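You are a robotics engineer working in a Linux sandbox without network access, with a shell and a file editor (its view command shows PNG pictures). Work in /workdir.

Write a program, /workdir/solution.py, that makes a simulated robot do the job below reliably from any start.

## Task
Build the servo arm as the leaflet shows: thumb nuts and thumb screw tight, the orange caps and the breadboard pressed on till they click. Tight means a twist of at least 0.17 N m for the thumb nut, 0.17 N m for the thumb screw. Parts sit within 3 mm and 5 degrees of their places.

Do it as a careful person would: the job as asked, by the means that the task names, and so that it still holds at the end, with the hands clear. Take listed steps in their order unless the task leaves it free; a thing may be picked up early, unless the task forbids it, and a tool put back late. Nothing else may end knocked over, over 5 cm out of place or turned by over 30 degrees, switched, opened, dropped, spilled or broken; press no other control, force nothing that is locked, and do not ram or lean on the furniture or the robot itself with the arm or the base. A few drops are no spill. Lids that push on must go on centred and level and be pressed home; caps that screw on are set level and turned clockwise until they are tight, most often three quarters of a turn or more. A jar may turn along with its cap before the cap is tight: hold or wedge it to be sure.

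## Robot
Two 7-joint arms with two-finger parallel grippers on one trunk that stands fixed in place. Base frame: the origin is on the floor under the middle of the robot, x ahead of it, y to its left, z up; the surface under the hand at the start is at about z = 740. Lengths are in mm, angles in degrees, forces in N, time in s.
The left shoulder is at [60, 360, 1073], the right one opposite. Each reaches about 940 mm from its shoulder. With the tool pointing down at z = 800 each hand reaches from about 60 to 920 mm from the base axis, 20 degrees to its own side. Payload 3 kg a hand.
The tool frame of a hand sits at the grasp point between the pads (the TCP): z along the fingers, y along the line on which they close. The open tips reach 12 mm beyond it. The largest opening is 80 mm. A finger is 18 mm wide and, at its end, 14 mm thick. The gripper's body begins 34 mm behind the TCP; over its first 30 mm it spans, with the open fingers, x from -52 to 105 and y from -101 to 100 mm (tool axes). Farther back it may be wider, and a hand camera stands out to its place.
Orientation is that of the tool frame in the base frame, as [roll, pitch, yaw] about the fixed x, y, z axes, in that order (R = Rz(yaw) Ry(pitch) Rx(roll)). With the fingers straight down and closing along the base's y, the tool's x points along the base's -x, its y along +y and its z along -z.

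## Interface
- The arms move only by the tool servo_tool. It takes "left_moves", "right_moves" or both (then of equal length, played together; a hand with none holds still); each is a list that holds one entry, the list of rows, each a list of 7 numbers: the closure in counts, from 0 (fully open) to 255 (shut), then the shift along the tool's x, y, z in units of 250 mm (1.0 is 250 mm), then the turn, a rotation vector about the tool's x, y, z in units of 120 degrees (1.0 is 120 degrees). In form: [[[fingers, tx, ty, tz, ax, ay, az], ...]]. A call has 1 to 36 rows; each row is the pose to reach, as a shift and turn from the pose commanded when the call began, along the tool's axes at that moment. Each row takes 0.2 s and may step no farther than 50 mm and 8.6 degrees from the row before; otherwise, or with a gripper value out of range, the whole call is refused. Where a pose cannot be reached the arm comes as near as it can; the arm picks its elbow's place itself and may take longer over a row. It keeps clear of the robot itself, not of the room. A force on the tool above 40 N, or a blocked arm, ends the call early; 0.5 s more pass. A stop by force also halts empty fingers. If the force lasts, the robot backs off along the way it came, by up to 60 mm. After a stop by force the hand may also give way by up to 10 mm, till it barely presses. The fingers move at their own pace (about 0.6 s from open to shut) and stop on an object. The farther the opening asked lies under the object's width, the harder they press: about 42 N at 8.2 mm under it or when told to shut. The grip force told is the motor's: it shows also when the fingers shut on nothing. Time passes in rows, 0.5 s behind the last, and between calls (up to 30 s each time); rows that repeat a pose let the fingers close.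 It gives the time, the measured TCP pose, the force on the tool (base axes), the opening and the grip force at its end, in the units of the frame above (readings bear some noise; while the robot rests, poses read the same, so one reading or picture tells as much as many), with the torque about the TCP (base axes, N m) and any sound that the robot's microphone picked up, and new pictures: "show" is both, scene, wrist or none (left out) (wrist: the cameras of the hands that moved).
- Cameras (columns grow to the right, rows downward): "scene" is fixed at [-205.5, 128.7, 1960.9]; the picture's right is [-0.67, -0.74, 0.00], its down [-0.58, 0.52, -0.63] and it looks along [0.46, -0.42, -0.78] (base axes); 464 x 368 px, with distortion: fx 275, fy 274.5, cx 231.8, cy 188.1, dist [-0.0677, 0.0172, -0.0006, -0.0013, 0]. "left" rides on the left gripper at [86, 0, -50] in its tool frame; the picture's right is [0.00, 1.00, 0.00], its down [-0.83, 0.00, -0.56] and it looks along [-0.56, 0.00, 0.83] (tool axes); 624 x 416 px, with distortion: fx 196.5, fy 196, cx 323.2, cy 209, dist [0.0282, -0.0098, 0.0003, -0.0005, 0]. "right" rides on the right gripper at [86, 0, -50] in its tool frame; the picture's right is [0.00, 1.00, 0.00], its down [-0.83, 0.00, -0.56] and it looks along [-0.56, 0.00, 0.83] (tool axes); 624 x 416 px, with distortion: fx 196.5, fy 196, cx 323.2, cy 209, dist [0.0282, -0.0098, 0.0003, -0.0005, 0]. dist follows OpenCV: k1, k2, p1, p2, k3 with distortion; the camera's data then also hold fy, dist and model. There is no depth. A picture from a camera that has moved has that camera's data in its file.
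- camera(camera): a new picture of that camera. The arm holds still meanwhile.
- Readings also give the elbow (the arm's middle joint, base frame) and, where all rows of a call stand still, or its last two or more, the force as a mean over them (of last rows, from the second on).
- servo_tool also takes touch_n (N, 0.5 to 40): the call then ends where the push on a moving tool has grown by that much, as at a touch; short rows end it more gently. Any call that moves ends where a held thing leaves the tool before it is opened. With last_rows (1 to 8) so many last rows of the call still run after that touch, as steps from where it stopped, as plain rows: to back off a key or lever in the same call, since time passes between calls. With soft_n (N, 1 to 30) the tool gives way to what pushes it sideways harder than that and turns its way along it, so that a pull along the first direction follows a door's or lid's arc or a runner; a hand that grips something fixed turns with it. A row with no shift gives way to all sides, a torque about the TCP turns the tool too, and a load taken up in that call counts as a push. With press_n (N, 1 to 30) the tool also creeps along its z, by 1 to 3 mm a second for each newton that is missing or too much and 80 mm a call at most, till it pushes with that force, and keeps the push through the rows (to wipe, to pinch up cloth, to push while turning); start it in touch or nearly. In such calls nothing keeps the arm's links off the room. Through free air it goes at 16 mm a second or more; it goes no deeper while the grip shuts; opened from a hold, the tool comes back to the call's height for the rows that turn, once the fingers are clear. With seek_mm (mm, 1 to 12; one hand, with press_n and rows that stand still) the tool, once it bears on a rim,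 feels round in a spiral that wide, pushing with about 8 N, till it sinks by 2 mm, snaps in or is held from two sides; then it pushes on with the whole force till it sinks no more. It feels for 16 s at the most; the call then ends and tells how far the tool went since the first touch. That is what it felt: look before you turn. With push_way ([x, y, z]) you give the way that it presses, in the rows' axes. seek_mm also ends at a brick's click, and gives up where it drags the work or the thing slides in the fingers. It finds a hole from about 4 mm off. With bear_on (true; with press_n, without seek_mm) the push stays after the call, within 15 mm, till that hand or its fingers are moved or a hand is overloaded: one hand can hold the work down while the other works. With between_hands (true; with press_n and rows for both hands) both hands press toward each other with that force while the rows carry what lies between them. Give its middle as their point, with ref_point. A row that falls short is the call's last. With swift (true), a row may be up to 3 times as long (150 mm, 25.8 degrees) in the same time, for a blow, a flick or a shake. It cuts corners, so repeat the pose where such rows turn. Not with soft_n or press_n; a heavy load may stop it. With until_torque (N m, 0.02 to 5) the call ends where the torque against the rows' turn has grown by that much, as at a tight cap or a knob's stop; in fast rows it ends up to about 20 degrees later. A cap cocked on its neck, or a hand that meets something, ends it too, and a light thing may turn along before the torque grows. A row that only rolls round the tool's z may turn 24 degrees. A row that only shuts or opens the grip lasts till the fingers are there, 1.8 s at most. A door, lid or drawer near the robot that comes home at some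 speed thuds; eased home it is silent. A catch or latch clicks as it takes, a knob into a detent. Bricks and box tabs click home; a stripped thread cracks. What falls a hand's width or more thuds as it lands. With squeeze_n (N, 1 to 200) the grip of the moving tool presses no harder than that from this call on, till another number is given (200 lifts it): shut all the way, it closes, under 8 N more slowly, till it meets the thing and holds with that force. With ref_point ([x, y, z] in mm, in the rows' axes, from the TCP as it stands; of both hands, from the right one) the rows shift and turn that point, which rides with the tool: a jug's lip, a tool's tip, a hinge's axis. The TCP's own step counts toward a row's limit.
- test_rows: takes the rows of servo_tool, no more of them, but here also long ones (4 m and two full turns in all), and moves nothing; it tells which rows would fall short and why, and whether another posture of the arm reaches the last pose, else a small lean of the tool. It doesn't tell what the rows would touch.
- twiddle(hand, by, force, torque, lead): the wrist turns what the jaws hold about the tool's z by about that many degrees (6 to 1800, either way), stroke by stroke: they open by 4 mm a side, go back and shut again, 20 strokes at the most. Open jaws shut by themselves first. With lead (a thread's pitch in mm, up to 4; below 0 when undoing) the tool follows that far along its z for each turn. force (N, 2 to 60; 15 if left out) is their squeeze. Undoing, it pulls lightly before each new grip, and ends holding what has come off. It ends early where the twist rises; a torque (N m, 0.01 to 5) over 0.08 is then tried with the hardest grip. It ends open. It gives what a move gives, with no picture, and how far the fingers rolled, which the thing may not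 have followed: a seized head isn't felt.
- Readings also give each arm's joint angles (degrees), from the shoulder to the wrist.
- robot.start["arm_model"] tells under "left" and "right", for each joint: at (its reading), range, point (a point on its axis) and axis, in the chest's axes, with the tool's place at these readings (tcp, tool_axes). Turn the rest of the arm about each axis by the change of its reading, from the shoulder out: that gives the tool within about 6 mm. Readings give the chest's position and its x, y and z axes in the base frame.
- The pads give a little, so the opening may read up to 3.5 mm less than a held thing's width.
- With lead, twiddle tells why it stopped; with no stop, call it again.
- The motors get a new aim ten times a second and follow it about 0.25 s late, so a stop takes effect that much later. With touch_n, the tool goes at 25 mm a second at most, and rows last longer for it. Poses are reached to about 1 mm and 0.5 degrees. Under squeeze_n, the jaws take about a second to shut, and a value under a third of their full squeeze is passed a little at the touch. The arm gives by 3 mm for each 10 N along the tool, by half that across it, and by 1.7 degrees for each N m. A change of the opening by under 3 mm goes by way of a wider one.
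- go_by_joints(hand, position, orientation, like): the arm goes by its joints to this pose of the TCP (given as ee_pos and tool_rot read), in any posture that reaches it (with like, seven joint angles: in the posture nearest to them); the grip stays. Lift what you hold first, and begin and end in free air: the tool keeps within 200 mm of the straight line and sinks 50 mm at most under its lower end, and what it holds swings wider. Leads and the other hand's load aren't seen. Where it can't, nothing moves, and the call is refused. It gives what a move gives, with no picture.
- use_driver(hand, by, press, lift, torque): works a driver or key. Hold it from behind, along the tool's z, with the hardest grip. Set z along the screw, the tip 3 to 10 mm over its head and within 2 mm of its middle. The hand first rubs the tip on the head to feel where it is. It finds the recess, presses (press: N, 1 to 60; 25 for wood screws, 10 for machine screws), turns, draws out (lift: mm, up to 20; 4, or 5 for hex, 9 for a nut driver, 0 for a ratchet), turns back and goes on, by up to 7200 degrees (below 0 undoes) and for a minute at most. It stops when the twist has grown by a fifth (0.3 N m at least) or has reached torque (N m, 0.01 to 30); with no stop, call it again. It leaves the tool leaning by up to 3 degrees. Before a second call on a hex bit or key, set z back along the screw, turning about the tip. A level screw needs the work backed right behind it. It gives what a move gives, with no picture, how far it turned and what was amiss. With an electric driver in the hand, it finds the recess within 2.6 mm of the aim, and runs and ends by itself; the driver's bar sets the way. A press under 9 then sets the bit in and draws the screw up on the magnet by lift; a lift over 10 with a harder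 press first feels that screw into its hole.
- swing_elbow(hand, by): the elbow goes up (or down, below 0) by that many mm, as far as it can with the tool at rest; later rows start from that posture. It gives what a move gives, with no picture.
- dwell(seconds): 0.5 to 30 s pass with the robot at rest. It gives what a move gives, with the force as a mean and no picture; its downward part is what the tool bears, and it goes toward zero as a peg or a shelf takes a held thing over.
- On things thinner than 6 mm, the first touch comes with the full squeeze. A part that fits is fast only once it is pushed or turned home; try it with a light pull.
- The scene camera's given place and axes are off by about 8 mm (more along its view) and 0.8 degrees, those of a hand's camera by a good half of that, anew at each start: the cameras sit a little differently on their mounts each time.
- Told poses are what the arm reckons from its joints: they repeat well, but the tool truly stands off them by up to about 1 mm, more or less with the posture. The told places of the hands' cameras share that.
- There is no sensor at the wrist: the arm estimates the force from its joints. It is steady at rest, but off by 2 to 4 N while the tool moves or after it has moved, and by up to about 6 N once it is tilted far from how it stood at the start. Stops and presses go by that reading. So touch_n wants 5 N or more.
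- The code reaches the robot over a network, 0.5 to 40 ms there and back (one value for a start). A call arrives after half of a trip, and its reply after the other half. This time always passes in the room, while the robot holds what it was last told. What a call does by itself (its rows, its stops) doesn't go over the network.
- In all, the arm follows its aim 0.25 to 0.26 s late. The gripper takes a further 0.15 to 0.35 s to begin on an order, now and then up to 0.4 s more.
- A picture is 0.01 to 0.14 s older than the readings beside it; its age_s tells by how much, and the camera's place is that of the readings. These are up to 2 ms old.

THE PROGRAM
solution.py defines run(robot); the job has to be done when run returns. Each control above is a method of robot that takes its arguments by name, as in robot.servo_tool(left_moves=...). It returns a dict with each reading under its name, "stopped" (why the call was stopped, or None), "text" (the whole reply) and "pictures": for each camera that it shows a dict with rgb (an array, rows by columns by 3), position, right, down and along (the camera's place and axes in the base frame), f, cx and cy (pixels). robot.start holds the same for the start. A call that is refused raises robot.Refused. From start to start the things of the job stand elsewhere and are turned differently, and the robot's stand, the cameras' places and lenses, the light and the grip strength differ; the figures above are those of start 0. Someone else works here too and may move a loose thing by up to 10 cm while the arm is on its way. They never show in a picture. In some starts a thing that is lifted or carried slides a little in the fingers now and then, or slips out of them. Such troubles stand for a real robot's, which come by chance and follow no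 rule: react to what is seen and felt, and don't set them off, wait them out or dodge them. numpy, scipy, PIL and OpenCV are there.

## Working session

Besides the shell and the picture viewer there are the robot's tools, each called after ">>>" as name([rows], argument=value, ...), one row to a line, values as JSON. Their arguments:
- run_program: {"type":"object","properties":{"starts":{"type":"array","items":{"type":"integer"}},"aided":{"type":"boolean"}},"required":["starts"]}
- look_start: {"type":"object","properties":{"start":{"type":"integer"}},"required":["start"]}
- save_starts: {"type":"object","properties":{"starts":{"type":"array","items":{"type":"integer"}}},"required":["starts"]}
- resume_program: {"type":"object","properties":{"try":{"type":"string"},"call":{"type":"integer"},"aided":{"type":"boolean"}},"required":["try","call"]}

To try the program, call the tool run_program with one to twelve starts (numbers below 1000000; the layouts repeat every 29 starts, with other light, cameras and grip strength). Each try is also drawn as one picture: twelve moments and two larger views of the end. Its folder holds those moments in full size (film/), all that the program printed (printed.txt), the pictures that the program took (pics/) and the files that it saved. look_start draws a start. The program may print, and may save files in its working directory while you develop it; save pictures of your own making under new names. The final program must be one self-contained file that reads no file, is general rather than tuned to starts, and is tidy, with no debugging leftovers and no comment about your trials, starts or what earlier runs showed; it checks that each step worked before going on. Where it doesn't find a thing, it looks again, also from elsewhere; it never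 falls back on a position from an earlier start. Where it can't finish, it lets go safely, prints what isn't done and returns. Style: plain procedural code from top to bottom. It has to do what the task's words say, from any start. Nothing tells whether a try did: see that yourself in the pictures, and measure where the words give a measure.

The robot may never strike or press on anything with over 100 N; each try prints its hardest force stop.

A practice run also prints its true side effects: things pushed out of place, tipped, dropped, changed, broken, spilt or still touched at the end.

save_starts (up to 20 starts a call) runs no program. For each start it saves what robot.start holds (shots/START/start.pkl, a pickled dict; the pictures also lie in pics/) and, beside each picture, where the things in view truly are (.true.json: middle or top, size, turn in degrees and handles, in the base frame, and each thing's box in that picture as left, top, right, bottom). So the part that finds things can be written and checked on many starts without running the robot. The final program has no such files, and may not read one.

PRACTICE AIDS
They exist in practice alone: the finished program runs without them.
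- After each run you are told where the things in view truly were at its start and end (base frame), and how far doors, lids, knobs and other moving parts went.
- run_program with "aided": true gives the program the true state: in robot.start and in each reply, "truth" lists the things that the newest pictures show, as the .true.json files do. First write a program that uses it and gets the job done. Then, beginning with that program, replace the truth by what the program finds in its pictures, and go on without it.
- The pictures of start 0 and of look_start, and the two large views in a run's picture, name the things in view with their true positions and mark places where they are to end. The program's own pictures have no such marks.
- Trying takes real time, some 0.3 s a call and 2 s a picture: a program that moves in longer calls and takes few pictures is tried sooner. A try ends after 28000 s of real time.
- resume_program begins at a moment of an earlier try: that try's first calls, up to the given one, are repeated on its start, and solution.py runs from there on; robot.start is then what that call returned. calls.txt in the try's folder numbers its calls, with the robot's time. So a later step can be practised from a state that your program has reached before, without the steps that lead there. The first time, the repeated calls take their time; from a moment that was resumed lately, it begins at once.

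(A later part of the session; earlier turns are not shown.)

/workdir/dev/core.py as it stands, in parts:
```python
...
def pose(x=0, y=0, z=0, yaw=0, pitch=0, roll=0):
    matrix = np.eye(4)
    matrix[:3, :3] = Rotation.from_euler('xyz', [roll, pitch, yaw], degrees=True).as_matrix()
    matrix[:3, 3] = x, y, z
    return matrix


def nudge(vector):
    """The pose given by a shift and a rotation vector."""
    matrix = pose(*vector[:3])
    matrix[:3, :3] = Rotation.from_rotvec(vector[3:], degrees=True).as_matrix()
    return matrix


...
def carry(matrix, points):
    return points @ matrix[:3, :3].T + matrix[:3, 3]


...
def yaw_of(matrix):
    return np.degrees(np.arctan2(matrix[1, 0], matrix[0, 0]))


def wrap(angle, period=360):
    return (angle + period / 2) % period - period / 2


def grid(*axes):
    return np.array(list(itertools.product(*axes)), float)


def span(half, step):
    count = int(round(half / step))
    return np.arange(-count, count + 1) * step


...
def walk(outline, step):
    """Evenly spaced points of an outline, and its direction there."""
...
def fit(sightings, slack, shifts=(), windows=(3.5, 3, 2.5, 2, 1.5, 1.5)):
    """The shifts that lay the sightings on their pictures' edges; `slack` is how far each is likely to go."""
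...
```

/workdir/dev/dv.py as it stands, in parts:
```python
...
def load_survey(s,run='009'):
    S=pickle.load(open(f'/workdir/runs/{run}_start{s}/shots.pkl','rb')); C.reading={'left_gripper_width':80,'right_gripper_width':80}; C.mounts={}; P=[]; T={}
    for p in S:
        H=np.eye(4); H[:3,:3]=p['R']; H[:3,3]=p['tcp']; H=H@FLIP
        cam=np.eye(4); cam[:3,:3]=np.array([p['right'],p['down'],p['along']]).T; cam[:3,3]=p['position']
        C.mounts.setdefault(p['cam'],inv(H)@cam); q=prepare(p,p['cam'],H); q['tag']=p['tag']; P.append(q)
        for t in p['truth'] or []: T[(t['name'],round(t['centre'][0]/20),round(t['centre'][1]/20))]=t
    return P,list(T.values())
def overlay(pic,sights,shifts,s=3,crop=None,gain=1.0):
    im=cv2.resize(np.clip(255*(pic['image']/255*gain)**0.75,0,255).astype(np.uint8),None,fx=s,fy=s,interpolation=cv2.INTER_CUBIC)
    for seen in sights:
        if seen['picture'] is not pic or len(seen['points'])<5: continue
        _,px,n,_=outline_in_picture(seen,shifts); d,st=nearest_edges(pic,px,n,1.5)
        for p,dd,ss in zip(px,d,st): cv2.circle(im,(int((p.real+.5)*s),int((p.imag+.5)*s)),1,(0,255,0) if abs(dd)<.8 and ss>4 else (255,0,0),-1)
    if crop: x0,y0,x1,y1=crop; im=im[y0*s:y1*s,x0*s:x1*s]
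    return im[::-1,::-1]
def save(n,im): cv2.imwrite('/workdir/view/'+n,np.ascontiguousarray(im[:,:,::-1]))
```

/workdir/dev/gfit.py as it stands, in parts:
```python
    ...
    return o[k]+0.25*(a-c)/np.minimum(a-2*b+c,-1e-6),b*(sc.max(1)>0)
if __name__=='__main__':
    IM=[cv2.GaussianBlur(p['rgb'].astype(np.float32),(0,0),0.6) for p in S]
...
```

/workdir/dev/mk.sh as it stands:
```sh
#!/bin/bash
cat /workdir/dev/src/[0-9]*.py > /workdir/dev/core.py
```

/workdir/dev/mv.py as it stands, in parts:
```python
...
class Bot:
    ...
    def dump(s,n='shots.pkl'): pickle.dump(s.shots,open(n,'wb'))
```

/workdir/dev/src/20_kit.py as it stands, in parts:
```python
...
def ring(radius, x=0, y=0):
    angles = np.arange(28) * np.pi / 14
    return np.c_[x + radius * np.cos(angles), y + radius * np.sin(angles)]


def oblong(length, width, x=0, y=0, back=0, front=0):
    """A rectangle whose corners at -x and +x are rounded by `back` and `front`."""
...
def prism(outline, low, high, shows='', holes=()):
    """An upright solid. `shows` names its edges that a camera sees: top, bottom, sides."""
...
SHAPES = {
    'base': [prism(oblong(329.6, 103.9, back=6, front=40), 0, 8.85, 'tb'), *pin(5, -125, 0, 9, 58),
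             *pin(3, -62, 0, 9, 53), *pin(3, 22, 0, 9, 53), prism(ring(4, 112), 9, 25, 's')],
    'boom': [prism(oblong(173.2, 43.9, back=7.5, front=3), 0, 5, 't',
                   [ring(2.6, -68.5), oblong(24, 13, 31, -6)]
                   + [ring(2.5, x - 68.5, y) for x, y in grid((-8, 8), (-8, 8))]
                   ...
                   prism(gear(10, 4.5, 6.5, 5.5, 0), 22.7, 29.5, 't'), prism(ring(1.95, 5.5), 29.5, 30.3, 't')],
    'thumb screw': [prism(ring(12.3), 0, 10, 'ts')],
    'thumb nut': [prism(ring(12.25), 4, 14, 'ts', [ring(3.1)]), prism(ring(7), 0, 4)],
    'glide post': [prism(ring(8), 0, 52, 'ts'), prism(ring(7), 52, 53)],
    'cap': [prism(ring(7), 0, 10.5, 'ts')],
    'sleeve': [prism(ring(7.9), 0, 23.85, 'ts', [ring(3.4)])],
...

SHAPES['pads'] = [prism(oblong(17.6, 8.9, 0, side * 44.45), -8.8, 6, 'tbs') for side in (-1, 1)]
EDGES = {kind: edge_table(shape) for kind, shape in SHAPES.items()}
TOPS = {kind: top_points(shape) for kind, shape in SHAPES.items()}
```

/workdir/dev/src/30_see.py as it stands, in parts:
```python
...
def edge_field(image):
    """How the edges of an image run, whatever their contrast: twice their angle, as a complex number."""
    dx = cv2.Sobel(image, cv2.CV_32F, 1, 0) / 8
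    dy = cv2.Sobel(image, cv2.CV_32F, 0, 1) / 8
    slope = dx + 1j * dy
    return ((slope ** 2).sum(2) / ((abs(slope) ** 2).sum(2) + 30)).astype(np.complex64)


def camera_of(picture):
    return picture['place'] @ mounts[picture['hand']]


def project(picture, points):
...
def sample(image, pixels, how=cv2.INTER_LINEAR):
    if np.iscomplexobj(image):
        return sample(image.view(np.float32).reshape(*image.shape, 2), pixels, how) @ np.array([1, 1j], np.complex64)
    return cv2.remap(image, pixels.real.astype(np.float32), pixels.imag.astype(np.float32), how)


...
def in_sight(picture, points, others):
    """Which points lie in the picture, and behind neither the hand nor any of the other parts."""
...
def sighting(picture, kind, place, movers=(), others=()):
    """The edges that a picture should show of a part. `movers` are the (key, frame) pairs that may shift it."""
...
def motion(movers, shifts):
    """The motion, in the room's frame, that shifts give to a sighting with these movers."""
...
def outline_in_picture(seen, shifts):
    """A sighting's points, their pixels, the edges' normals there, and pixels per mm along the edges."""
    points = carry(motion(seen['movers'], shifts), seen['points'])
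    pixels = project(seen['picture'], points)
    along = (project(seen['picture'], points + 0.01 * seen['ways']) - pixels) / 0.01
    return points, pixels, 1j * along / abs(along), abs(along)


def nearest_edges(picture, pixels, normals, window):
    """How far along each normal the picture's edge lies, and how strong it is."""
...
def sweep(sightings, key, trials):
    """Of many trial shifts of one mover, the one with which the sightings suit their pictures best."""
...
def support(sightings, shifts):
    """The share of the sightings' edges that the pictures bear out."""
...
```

View /workdir/view/m.png

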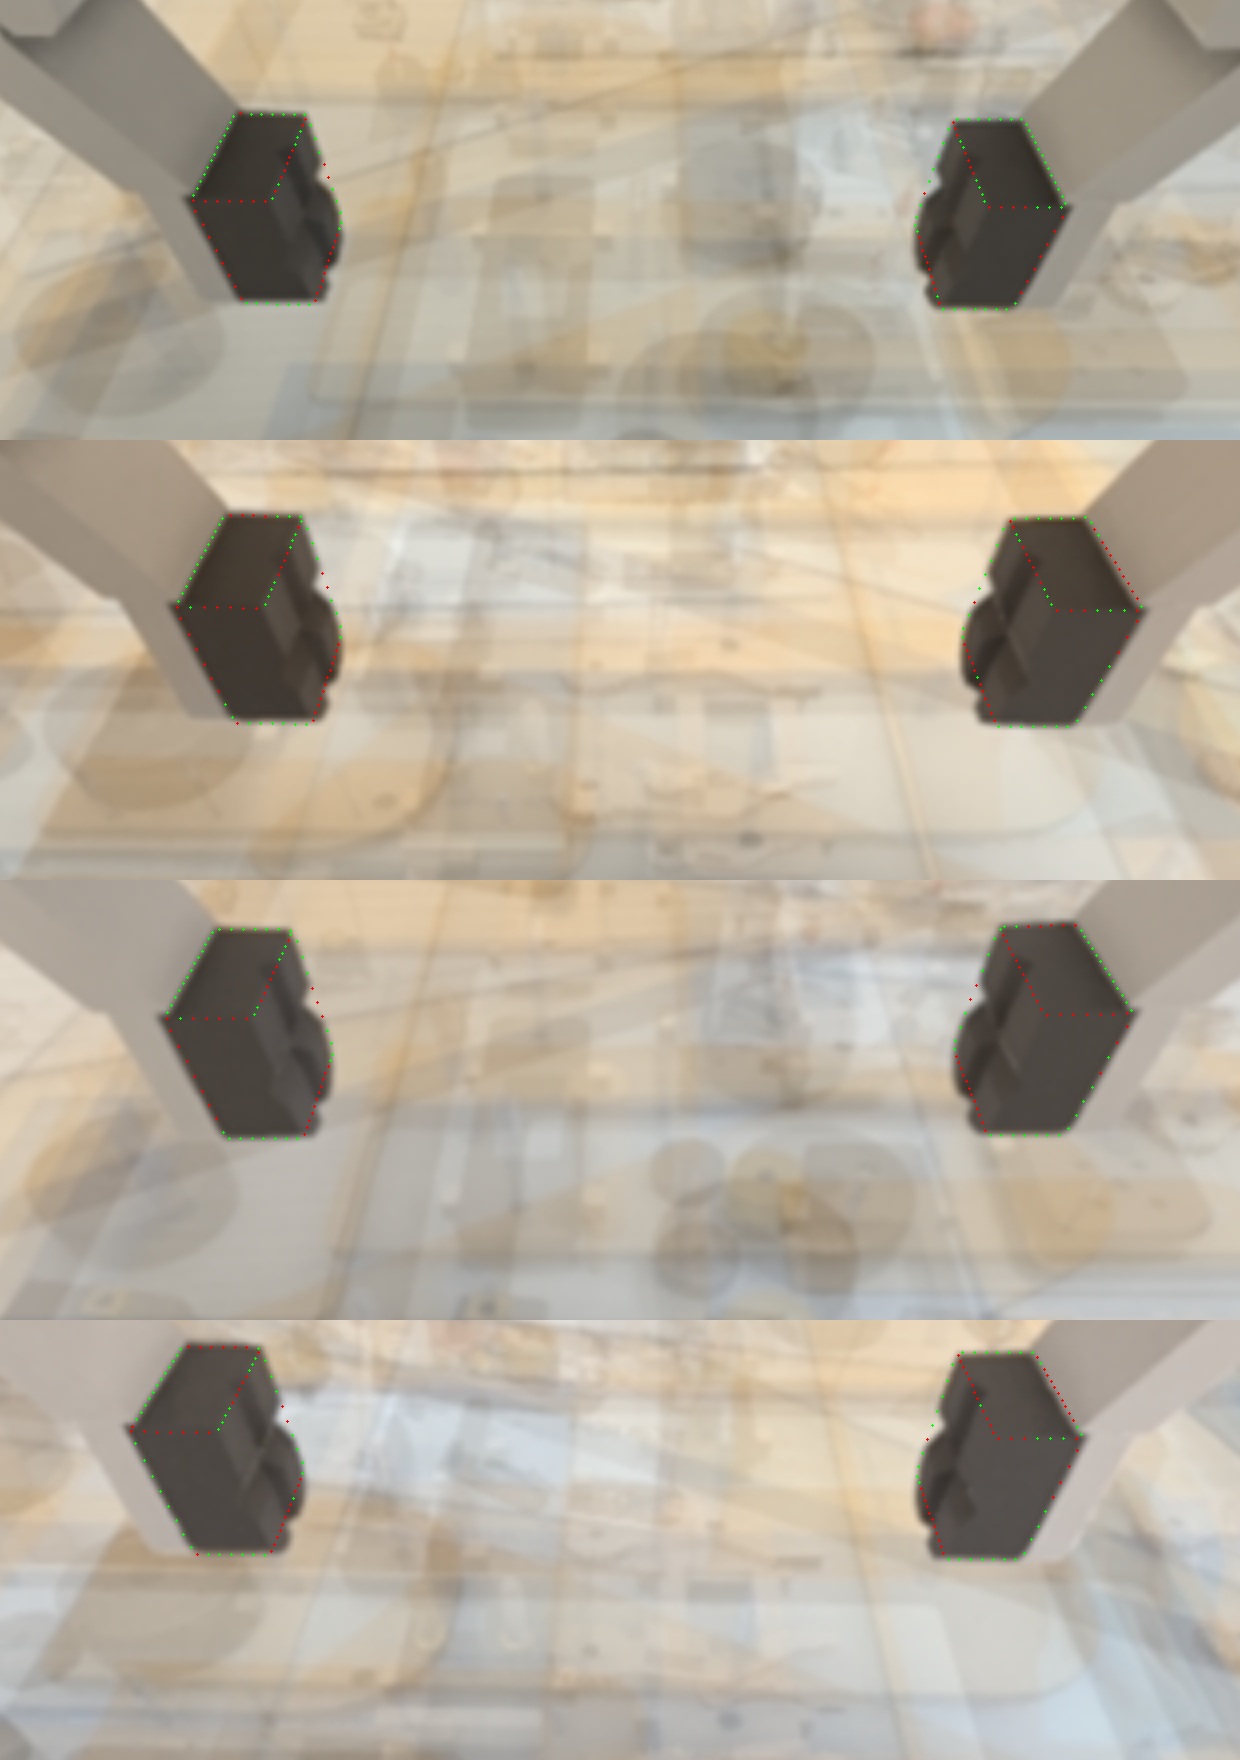

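```bash
cd /workdir/dev/src; python - <<'E'
s=open('20_kit.py').read()
s=s.replace("""    'thumb screw': [prism(ring(12.3), 0, 10, 'ts')],""","""    'thumb screw': [prism(ring(12.3), 21, 31, 'ts'), prism(ring(2), 0, 21)],""")
s=s.replace("""    'cap': [prism(ring(7), 0, 10.5, 'ts')],""","""    'cap': [prism(ring(7), 0, 10.5, 'ts'), prism(ring(5.5), 10.5, 12)],""")
s=s.replace("""SHAPES['pads'] = [prism(oblong(17.6, 8.9, 0, side * 44.45), -8.8, 6, 'tbs') for side in (-1, 1)]
""","")
s+='''# The rim of an open finger's pad as its camera sees it, in the hand's frame.
PAD_RIM = np.array([(8.8, 41, 6), (8.8, 48.4, 6), (-8.8, 48.4, 6), (-8.8, 49.1, -8.8), (-8.8, 41, -8.8)])
# Turns that leave a part as it was; 0 stands for any.
SYMMETRY = {'mount': 180, 'clamp': 180, 'cover': 180, 'horn': 90, 'counterweight': 0, 'thumb screw': 0,
            'thumb nut': 0, 'glide post': 0, 'cap': 0, 'sleeve': 0}
# Parts that come on rests or in a holder, and how far that lifts them.
PROPPED = {'mount': 8, 'clamp': 8, 'boom': 8, 'cover': 8, 'thumb screw': 2}

'''
open('20_kit.py','w').write(s)
E
cat > 40_find.py <<'E'

# ------------------------------------------------------------------ finding parts

def level_field(pictures, area, z):
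    """The edges that lie at height z, as a map of the area merged from the pictures."""
    xs, ys = np.meshgrid(*area)
    points = np.dstack([xs, ys, np.full(xs.shape, z)])
    coarse = cv2.resize(points, None, fx=0.25, fy=0.25)
    total, weights = 0, 1e-3
    for picture in pictures:
        away = camera_of(picture)[:3, 3] - coarse
        weight = (away[..., 2] * 200 / norm(away, axis=2) ** 2) ** 3
        weight *= in_sight(picture, coarse.reshape(-1, 3), ()).reshape(weight.shape)
        weight = cv2.resize(weight, xs.shape[::-1])
        total = total + weight * edge_field(sample(picture['image'], project(picture, points)))
        weights = weights + weight
    field = total / (weights + 0.1)
    return cv2.GaussianBlur(np.dstack([field.real, field.imag]).astype(np.float32), (0, 0), 0.7)


def likely_places(kind, z, pictures, area, fields):
    """The poses at height z where the upper outlines of a kind of part suit the pictures best."""
    edges = EDGES[kind][EDGES[kind][:, 11] == 1]
    levels = 2 * np.round((z + edges[:, 2]) / 2)
    pitch = area[0][1] - area[0][0]
    spots, twists = (edges[:, 0] + 1j * edges[:, 1]) / pitch, (edges[:, 6] + 1j * edges[:, 7]) ** 2
    half = int(abs(spots).max()) + 2
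    period = SYMMETRY.get(kind, 360)
    found = []
    for yaw in np.arange(0, period or 1, 90 / half):
        turn, merit = np.exp(1j * np.radians(yaw)), 0
        for level in np.unique(levels):
            here = levels == level
            if here.mean() < 0.08:
                continue
            if level not in fields:
                fields[level] = level_field(pictures, area, level)
            stencil = np.zeros((2 * half + 1, 2 * half + 1), np.complex64)
            cells = np.round(spots[here] * turn + half * (1 + 1j))
            np.add.at(stencil, (cells.imag.astype(int), cells.real.astype(int)), twists[here] * turn ** 2)
            padded = cv2.copyMakeBorder(fields[level], half, half, half, half, cv2.BORDER_CONSTANT)
            merit = merit + cv2.matchTemplate(padded, np.dstack([stencil.real, stencil.imag]), cv2.TM_CCORR)
        peaks = (merit == cv2.dilate(merit, np.ones((9, 9)))) & (merit > 0.5 * merit.max())
        found += [(merit[i, j] / len(edges), area[0][j], area[1][i], yaw) for i, j in zip(*np.nonzero(peaks))]
    kept = []
    for merit, x, y, yaw in sorted(found, reverse=True):
        if all(np.hypot(x - a, y - b) > 12 or abs(wrap(yaw - c, period or 1)) > 50 for _, a, b, c in kept):
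            kept.append((merit, x, y, yaw))
        if len(kept) == 8:
            break
    return [(merit, pose(x, y, z, yaw)) for merit, x, y, yaw in kept]

E
cd /workdir; dev/mk.sh; cat > /tmp/a.py <<'E'
import sys,time; sys.path.insert(0,'/workdir/dev')
from dv import *
def pad_sighting(Q):
    m=dict(Q[0],place=np.eye(4)); m['image']=np.mean([p['image'] for p in Q],0); m['field']=edge_field(m['image'])
    pts=[];ways=[]
    for side in(-1,1):
        rim=PAD_RIM*[1,side,1]
        for a,b in zip(rim,rim[1:]):
            for f in np.linspace(.15,.85,10): pts.append(a+f*(b-a)); ways.append((b-a)/norm(b-a))
    return dict(picture=m,points=np.array(pts),ways=np.array(ways),movers=[('m',np.eye(4))])
s=int(sys.argv[1])
P,T=load_survey(s)
for h in ('left','right'):
    se=pad_sighting([p for p in P if p['hand']==h])
    t=sweep([se],'m',grid(span(12,1),span(10,1),span(15,1),[0],[0],[0]))
    sh=fit([se],{'m':[3,3,3,.1,.1,.1]},{'m':t}); C.mounts[h]=inv(nudge(sh['m']))@C.mounts[h]; print(h,C.mounts[h][:3,3])
P=[p for p in P if p['tag']!='start']
area=(np.arange(530,940,1.5),np.arange(-410,410,1.5)); fields={}
for kind in SHAPES:
    t0=time.time(); L=likely_places(kind,749+PROPPED.get(kind,0),P,area,fields); t1=time.time(); out=[]
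    for m,pl in L[:5]:
        Q=sorted(P,key=lambda p:norm(camera_of(p)[:3,3]-pl[:3,3]))
        S=[sighting(p,kind,pl,[('a',pl)]) for p in Q[:7]]; S=sorted(S,key=lambda s:-len(s['points'])/norm(camera_of(s['picture'])[:3,3]-pl[:3,3])**2)[:4]
        sh=fit(S,{'a':[3,3,.5,0,0,3]}); q=motion(S[0]['movers'],sh)@pl
        out.append(f'({q[0,3]:.0f},{q[1,3]:.0f},{yaw_of(q):.0f}) {m:.2f}/{support(S,sh):.2f}')
    print(kind,f'{t1-t0:.1f}s {time.time()-t1:.1f}s',' '.join(out))
E
python /tmp/a.py 0
```

```text
left [-85.45   0.15  60.15]
right [-81.27   3.09  53.17]
base 9.2s 0.5s (790,-24,-90) 0.79/0.66 (790,-23,90) 0.64/0.52 (790,6,90) 0.58/0.54 (790,5,-90) 0.55/0.49 (790,-53,90) 0.50/0.41
boom 5.6s 0.3s (620,-42,-90) 0.52/0.63 (620,-41,90) 0.38/0.33 (583,235,90) 0.27/0.23 (620,-15,90) 0.26/0.24 (647,-361,180) 0.25/0.14
mount 0.8s 0.1s (690,-79,90) 0.68/0.87 (690,61,90) 0.62/0.72 (578,-30,87) 0.39/0.22 (578,-57,92) 0.39/0.26 (580,-16,90) 0.38/0.25
clamp 1.1s 0.1s (690,-79,90) 0.72/0.90 (690,61,90) 0.56/0.70 (580,-48,90) 0.38/0.29 (578,-59,92) 0.38/0.22 (578,-31,88) 0.38/0.21
counterweight 0.2s 0.1s (763,201,-0) 0.70/0.63 (850,204,-0) 0.64/0.55 (626,265,0) 0.39/0.29
breadboard 4.0s 0.1s (626,261,-82) 0.67/0.76 (626,262,98) 0.55/0.53 (690,-49,-91) 0.36/0.45 (689,-82,-90) 0.33/0.37 (689,-75,90) 0.32/0.39
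pan servo 3.8s 0.1s (689,175,-99) 0.39/0.67 (574,286,88) 0.38/0.22 (574,286,-92) 0.35/0.21 (689,175,81) 0.35/0.53 (573,242,-90) 0.32/0.31
right claw finger 2.6s 0.1s (767,-269,-90) 0.29/0.52 (566,292,-103) 0.23/0.15 (552,-20,-92) 0.22/0.13 (548,-56,90) 0.22/0.14 (760,-188,-19) 0.22/0.17
left claw finger 2.3s 0.1s (765,-279,117) 0.26/0.35 (770,-190,166) 0.23/0.19 (819,-267,-84) 0.22/0.32 (552,-76,93) 0.22/0.15 (574,291,-91) 0.22/0.17
cover 0.7s 0.1s (695,-302,89) 0.63/0.71 (619,260,4) 0.42/0.31 (691,-81,0) 0.42/0.40 (632,261,10) 0.42/0.42 (765,-247,177) 0.40/0.31
horn 0.3s 0.1s (620,-181,22) 0.54/0.54 (619,92,39) 0.41/0.25 (621,146,52) 0.38/0.25 (617,-241,-1) 0.31/0.25 (686,-185,53) 0.30/0.31
claw servo 1.9s 0.1s (551,43,-91) 0.30/0.31 (551,44,89) 0.30/0.32 (635,270,-76) 0.29/0.33 (551,70,90) 0.28/0.29 (553,-2,90) 0.28/0.33
thumb screw 0.2s 0.0s (619,-243,0) 0.83/0.52
thumb nut 0.0s 0.1s (622,147,0) 0.76/0.79 (618,91,0) 0.74/0.63 (687,252,-0) 0.48/0.34 (763,-235,-0) 0.46/0.28 (622,-242,0) 0.43/0.23
glide post 0.2s 0.1s (766,266,-0) 0.68/0.67 (612,-285,-0) 0.56/0.16 (796,-233,-0) 0.55/0.15 (752,-232,-0) 0.51/0.15 (679,-246,-0) 0.45/0.16
cap 0.0s 0.1s (687,-242,-0) 0.78/0.68 (620,-299,-0) 0.75/0.55 (689,250,-0) 0.47/0.39 (636,247,0) 0.45/0.31 (764,201,-0) 0.44/0.34
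sleeve 0.2s 0.1s (688,250,0) 0.67/0.74 (620,198,-0) 0.66/0.63 (618,-297,0) 0.54/0.25 (761,199,0) 0.41/0.25 (686,-242,0) 0.40/0.19
```

```bash
cd /workdir; cat > dev/cal.py <<'E'
import sys,time; sys.path.insert(0,'/workdir/dev')
from dv import *
NAMES={'fibreboard arm base':'base','counterweight':'counterweight','spacer sleeve':'sleeve','black servo mount':'mount','pan servo':'pan servo','silver servo clamp':'clamp','glide post':'glide post','servo horn':'horn','arm boom':'boom','claw servo':'claw servo','left claw finger':'left claw finger','right claw finger':'right claw finger','claw cover':'cover','thumb nut':'thumb nut','controller breadboard':'breadboard','thumb screw':'thumb screw','push cap':'cap'}
def pad_sighting(Q):
    m=dict(Q[0],place=np.eye(4)); m['image']=np.mean([p['image'] for p in Q],0); m['field']=edge_field(m['image'])
    pts=[];ways=[]
    for side in(-1,1):
        rim=PAD_RIM*[1,side,1]
        for a,b in zip(rim,rim[1:]):
            for f in np.linspace(.15,.85,10): pts.append(a+f*(b-a)); ways.append((b-a)/norm(b-a))
    return dict(picture=m,points=np.array(pts),ways=np.array(ways),movers=[('m',np.eye(4))])
def calib(s,zs=0.01):
    P,T=load_survey(s); pads={}
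    for h in ('left','right'):
        se=pad_sighting([p for p in P if p['hand']==h]); pads[h]=se
        t=sweep([se],'m',grid(span(12,1),span(10,1),span(15,1),[0],[0],[0]))
        sh=fit([se],{'m':[3,3,3,.1,.1,.1]},{'m':t}); C.mounts[h]=inv(nudge(sh['m']))@C.mounts[h]
    P=[p for p in P if p['tag']!='start']; parts=[]
    for t in T:
        k=NAMES[t['name']]; pl=pose(*t['centre'][:2],749+PROPPED.get(k,0),t['yaw'])
        if not any(norm(q['pose'][:3,3]-pl[:3,3])<5 for q in parts): parts.append(dict(kind=k,pose=pl))
    for rnd in range(2):
        S=[]; slack={'left':[2,2,2,.6,.6,.6],'right':[2,2,2,.6,.6,.6],'mat':[0,0,zs,0,0,0]}
        for i,p in enumerate(P):
            slack[i]=[.4,.4,.4,.03,.03,.03]
            for j,q in enumerate(parts):
                slack['p%d'%j]=[2,2,0,0,0,1]
                if norm(camera_of(p)[:3,3]-q['pose'][:3,3])<(330 if q['kind']=='base' else 270):
                    S.append(sighting(p,q['kind'],q['pose'],[(p['hand'],p['place']),(i,p['place']),('mat',np.eye(4)),('p%d'%j,q['pose'])],[o for o in parts if o is not q]))
        sh=fit(S,slack,windows=(4,4,3,3,2.5,2) if rnd==0 else (2,1.5,1.5))
        for h in pads: C.mounts[h]=inv(nudge(sh[h]))@C.mounts[h]
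        for j,q in enumerate(parts): q['pose']=q['pose']@nudge(sh['p%d'%j])
    return P,parts,pads,S,sh
if __name__=='__main__':
    R=[]
    for s in (0,3,7,12,17,22,24,27):
        t0=time.time(); P,parts,pads,S,sh=calib(s); out=[]
        for h,se in pads.items():
            _,px,n,_=outline_in_picture(se,{}); d,st=nearest_edges(se['picture'],px,n,3); R.append(d.reshape(2,4,10))
            f=fit([se],{'m':[3,3,3,0,0,0]}); out+=[h,C.mounts[h][:3,3],f['m'][:3]]
        print(s,*out,support(S,sh),np.std([sh[i] for i in range(len(P))],0)[:3],f'{time.time()-t0:.0f}s',flush=True)
        pickle.dump((C.mounts,parts),open(f'/tmp/cal{s}.pkl','wb'))
    R=np.array(R); R[:,0]*=-1; print(R.mean((0,1))); print(R.mean(3).std(0))
E
python dev/cal.py
```

```text
0 left [-86.98   0.62  59.43] [-0.67  0.34  0.17] right [-81.88   2.48  53.48] [-0.56 -0.33  0.04] 0.8502937920463255 [0.2  0.19 0.17] 2s
3 left [-90.84   1.62  56.19] [-0.41 -0.28  1.14] right [-88.45  -1.22  51.3 ] [-0.58  0.54  0.95] 0.8270931671325787 [0.25 0.31 0.18] 2s
7 left [-90.72  -0.7   56.26] [-0.59  0.16  0.64] right [-80.47   0.05  48.17] [-0.35  0.41 -1.24] 0.8278477864367435 [0.13 0.15 0.11] 2s
12 left [-92.61  -1.13  51.45] [-0.87  0.06  0.16] right [-86.08  -0.54  48.56] [-0.8   0.29  0.14] 0.8427329192546584 [0.08 0.13 0.14] 2s
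17 left [-84.54   2.13  51.31] [-0.69  0.06 -0.1 ] right [-87.85  -1.47  50.91] [-0.49  0.25  0.29] 0.8476229676888248 [0.18 0.14 0.07] 2s
22 left [-87.52  -0.55  53.86] [-0.7   0.08  0.2 ] right [-90.47   1.02  58.21] [-0.37  0.22  0.7 ] 0.8316401224435473 [0.17 0.15 0.17] 2s
24 left [-84.55  -2.57  52.87] [-0.46  0.29  0.01] right [-80.42   1.87  46.56] [-0.73  0.18 -0.67] 0.8360036872832624 [0.09 0.07 0.13] 2s
27 left [-88.02   7.67  57.66] [-0.34  0.1  -0.03] right [-85.73   0.01  51.04] [-0.57  0.15  0.14] 0.8418142512679804 [0.13 0.12 0.16] 2s
[[ 0.07  0.11 -0.04 -0.02  0.02  0.06  0.1   0.15  0.22  0.31]
 [ 0.2   0.17  0.16  0.17  0.11  0.08  0.14  0.21  0.22  0.2 ]
 [ 2.02  1.88  1.73  1.58  1.43  1.29  1.14  1.    0.85  0.69]
 [ 0.45  0.52  0.51  0.49  0.47  0.46  0.44  0.41  0.39  0.37]]
[[1.01 1.01 0.49 1.02]
 [0.93 1.12 0.46 1.06]]
```

```bash
cd /workdir; cat > /tmp/a.py <<'E'
import sys,time; sys.path.insert(0,'/workdir/dev')
from cal import *
from scipy.optimize import least_squares
D=[]
for s in (0,3,7,12,17,22,24,27):
    P,T=load_survey(s); M,_=pickle.load(open(f'/tmp/cal{s}.pkl','rb')); C.mounts=M
    for h in M:
        se=pad_sighting([p for p in P if p['hand']==h]); _,px,n,_=outline_in_picture(se,{}); d,st=nearest_edges(se['picture'],px,n,4); D.append((M,se['picture'],px+n*d,n))
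def rim(x):
    segs=[((8.8,41,x[0]),(8.8,48.4,x[0])),((8.8,x[1],6),(-8.8,x[2],6)),((-8.8,x[3],6),(-8.8,x[4],-8.8)),((-8.8,49.1,x[5]),(-8.8,41,x[5]))]
    return np.array([(np.array(a)+f*(np.array(b)-a))*[1,side,1] for side in(-1,1) for a,b in segs for f in np.linspace(.15,.85,10)])
def res(x):
    r=[]
    for M,p,q,n in D: C.mounts=M; r.append(((project(p,rim(x))-q)/n).real)
    return np.concatenate(r)
print(least_squares(res,[6,48.4,48.4,48.4,49.1,-8.8]).x)
E
python /tmp/a.py
```

```text
[ 5.91 48.35 48.49 49.47 49.34 -9.09]
```

```bash
cd /workdir; cat > /tmp/a.py <<'E'
import sys,time; sys.path.insert(0,'/workdir/dev')
from cal import *
def best_views(P,kind,pl,others=()):
    Q=sorted(P,key=lambda p:norm(camera_of(p)[:3,3]-pl[:3,3]))
    S=[sighting(p,kind,pl,[('a',pl)],others) for p in Q[:7]]
    return sorted(S,key=lambda s:-len(s['points'])/norm(camera_of(s['picture'])[:3,3]-pl[:3,3])**2)[:4]
def colour(S,kind,pl):
    sol=SHAPES[kind][0]; o=sol['outline']; c=o.mean(0); pts=walk(c+(o-c)*.75,2)[0]; pts=carry(pl,np.c_[pts,np.full(len(pts),sol['high'])]); out=[]
    for se in S:
        p=se['picture']; q=pts[in_sight(p,pts,())]
        if len(q)>5: out.append(np.median(sample(p['image'],project(p,q)[:,None])[:,0],0))
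    return np.array(out)
col={}; sup={}
area=(np.arange(560,910,1.5),np.arange(-370,370,1.5))
for s in (0,3,7,12,17,22,24,27):
    P,T=load_survey(s); P=[p for p in P if p['tag']!='start']; M,parts=pickle.load(open(f'/tmp/cal{s}.pkl','rb')); C.mounts=M; fields={}
    if not any(q['kind']=='cap' and q['pose'][0,3]<650 for q in parts): parts.append(dict(kind='cap',pose=parts[[q['kind'] for q in parts].index('base')]['pose']@pose(274,-170)))
    for kind in SHAPES:
        if kind in('base','boom'): continue
        L=likely_places(kind,749+PROPPED.get(kind,0),P,area,fields); good=[]; bad=[0]; badfree=[0]
        for r,(m,pl) in enumerate(L):
            S=best_views(P,kind,pl); sh=fit(S,{'a':[3,3,.5,0,0,3]}); q=motion(S[0]['movers'],sh)@pl; v=support(S,sh)
            if any(t['kind']==kind and norm(t['pose'][:3,3]-q[:3,3])<3 and abs(wrap(yaw_of(t['pose'])-yaw_of(q),SYMMETRY.get(kind,360) or 1))<6 for t in parts): good.append((r,v)); col.setdefault(kind,[]).extend(colour(S,kind,q))
            else: bad.append(v)
        sup.setdefault(kind,[]).append(' '.join(f'{r}:{v*100:.0f}' for r,v in good)+f'/{max(bad)*100:.0f}')
for k in sup:
    c=np.array(col[k]); lr=np.log(c[:,0]/c[:,2]); lg=np.log(c[:,0]/c[:,1])
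    print(k,' | '.join(sup[k])); print('      lum',np.percentile(c.mean(1),[5,50,95]).round(),'r/b',np.percentile(lr,[5,50,95]),'r/g',np.percentile(lg,[5,50,95]))
E
time python /tmp/a.py
```

```text
mount 1:89/91 | 1:78/92 | 1:85/97 | 1:86/97 | 1:85/99 | 1:87/96 | 1:87/96 | 1:86/97
      lum [37. 46. 87.] r/b [0.07 0.18 0.27] r/g [0.02 0.09 0.13]
clamp 0:95/89 | 0:96/80 | 0:98/85 | 0:96/86 | 0:98/86 | 0:94/86 | 0:96/87 | 0:97/87
      lum [126. 187. 253.] r/b [0.   0.09 0.25] r/g [-0.01  0.04  0.11]
counterweight 0:91 1:91/27 | 0:86 1:88/29 | 0:93 1:91/27 | 0:92 1:89/28 | 0:90 1:89/27 | 0:91 1:91/28 | 0:85 1:89/0 | 0:86 1:80/26
      lum [30. 53. 68.] r/b [0.09 0.2  0.27] r/g [0.03 0.1  0.14]
breadboard 0:81/70 | /78 | 0:81/73 | 0:84/73 | 0:83/72 | 0:84/70 | /79 | 0:70/60
      lum [112. 184. 219.] r/b [0.13 0.2  0.34] r/g [0.01 0.08 0.13]
pan servo 0:75/62 | 0:74/63 | 0:76/63 | 0:78/65 | 0:73/59 | 0:78/64 | 1:73/60 | 0:69/58
      lum [ 34.  61. 128.] r/b [-0.01  0.08  0.19] r/g [-0.01  0.05  0.09]
right claw finger 0:66/26 | 0:68/23 | 0:63/24 | 0:71/29 | 0:66/29 | 0:68/25 | 0:77/26 | 0:72/26
      lum [156. 247. 254.] r/b [-0.04  0.01  0.18] r/g [-0.02  0.    0.08]
left claw finger 1:62/33 | 0:66/29 | 1:60/30 | 0:66/35 | 1:60/35 | 0:68/32 | 0:71/27 | 1:67/35
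      lum [156. 247. 254.] r/b [-0.04  0.    0.18] r/g [-0.02 -0.    0.08]
cover 0:88/43 | 0:85/36 | 0:87/43 | 0:94/45 | 0:94/43 | 0:95/47 | 0:92/43 | 0:92/39
      lum [137. 199. 254.] r/b [-0.02  0.08  0.22] r/g [-0.01  0.04  0.1 ]
horn 0:78/30 | 0:69/30 | 0:70/29 | 0:75/35 | 0:76/32 | 0:76/29 | 0:80/32 | 0:81/29
      lum [ 53. 102. 124.] r/b [1.02 1.19 1.36] r/g [0.93 1.07 1.15]Traceback (most recent call last):
  File "/tmp/a.py", line 27, in <module>
    c=np.array(col[k]); lr=np.log(c[:,0]/c[:,2]); lg=np.log(c[:,0]/c[:,1])
               ~~~^^^
KeyError: 'claw servo'

real	3m1.754s
user	2m56.298s
sys	0m1.504s
```

```bash
cd /workdir; cat > /tmp/a.py <<'E'
import sys,time; sys.path.insert(0,'/workdir/dev')
from cal import *
rows=[]
for s in (0,17):
    P,T=load_survey(s); P=[p for p in P if p['tag']!='start']; M,parts=pickle.load(open(f'/tmp/cal{s}.pkl','rb')); C.mounts=M
    for kind in ('claw servo','pan servo'):
        pl=[q for q in parts if q['kind']==kind][0]['pose']; ims=[]
        for p in sorted(P,key=lambda p:norm(camera_of(p)[:3,3]-pl[:3,3]))[:5]:
            se=sighting(p,kind,pl); c=project(p,carry(pl,np.array([0,0,15.]))); x,y=int(c.real),int(c.imag)
            im=overlay(p,[se],{},4,(x-35,y-30,x+35,y+30))
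            ims.append(cv2.resize(im,(280,240)) if im.size else np.zeros((240,280,3),np.uint8)); print(f'{support([se],{}):.2f}',end=' ')
        rows.append(np.hstack(ims)); print()
save('m.png',np.vstack(rows))
E
time python /tmp/a.py
```

```text
0.79 0.71 0.61 0.57 0.00 
0.74 0.56 0.80 0.76 0.48 
0.80 0.69 0.66 0.61 0.00 
0.55 0.68 0.78 0.75 0.48 
real	0m1.821s
user	0m1.161s
sys	0m0.255s
```

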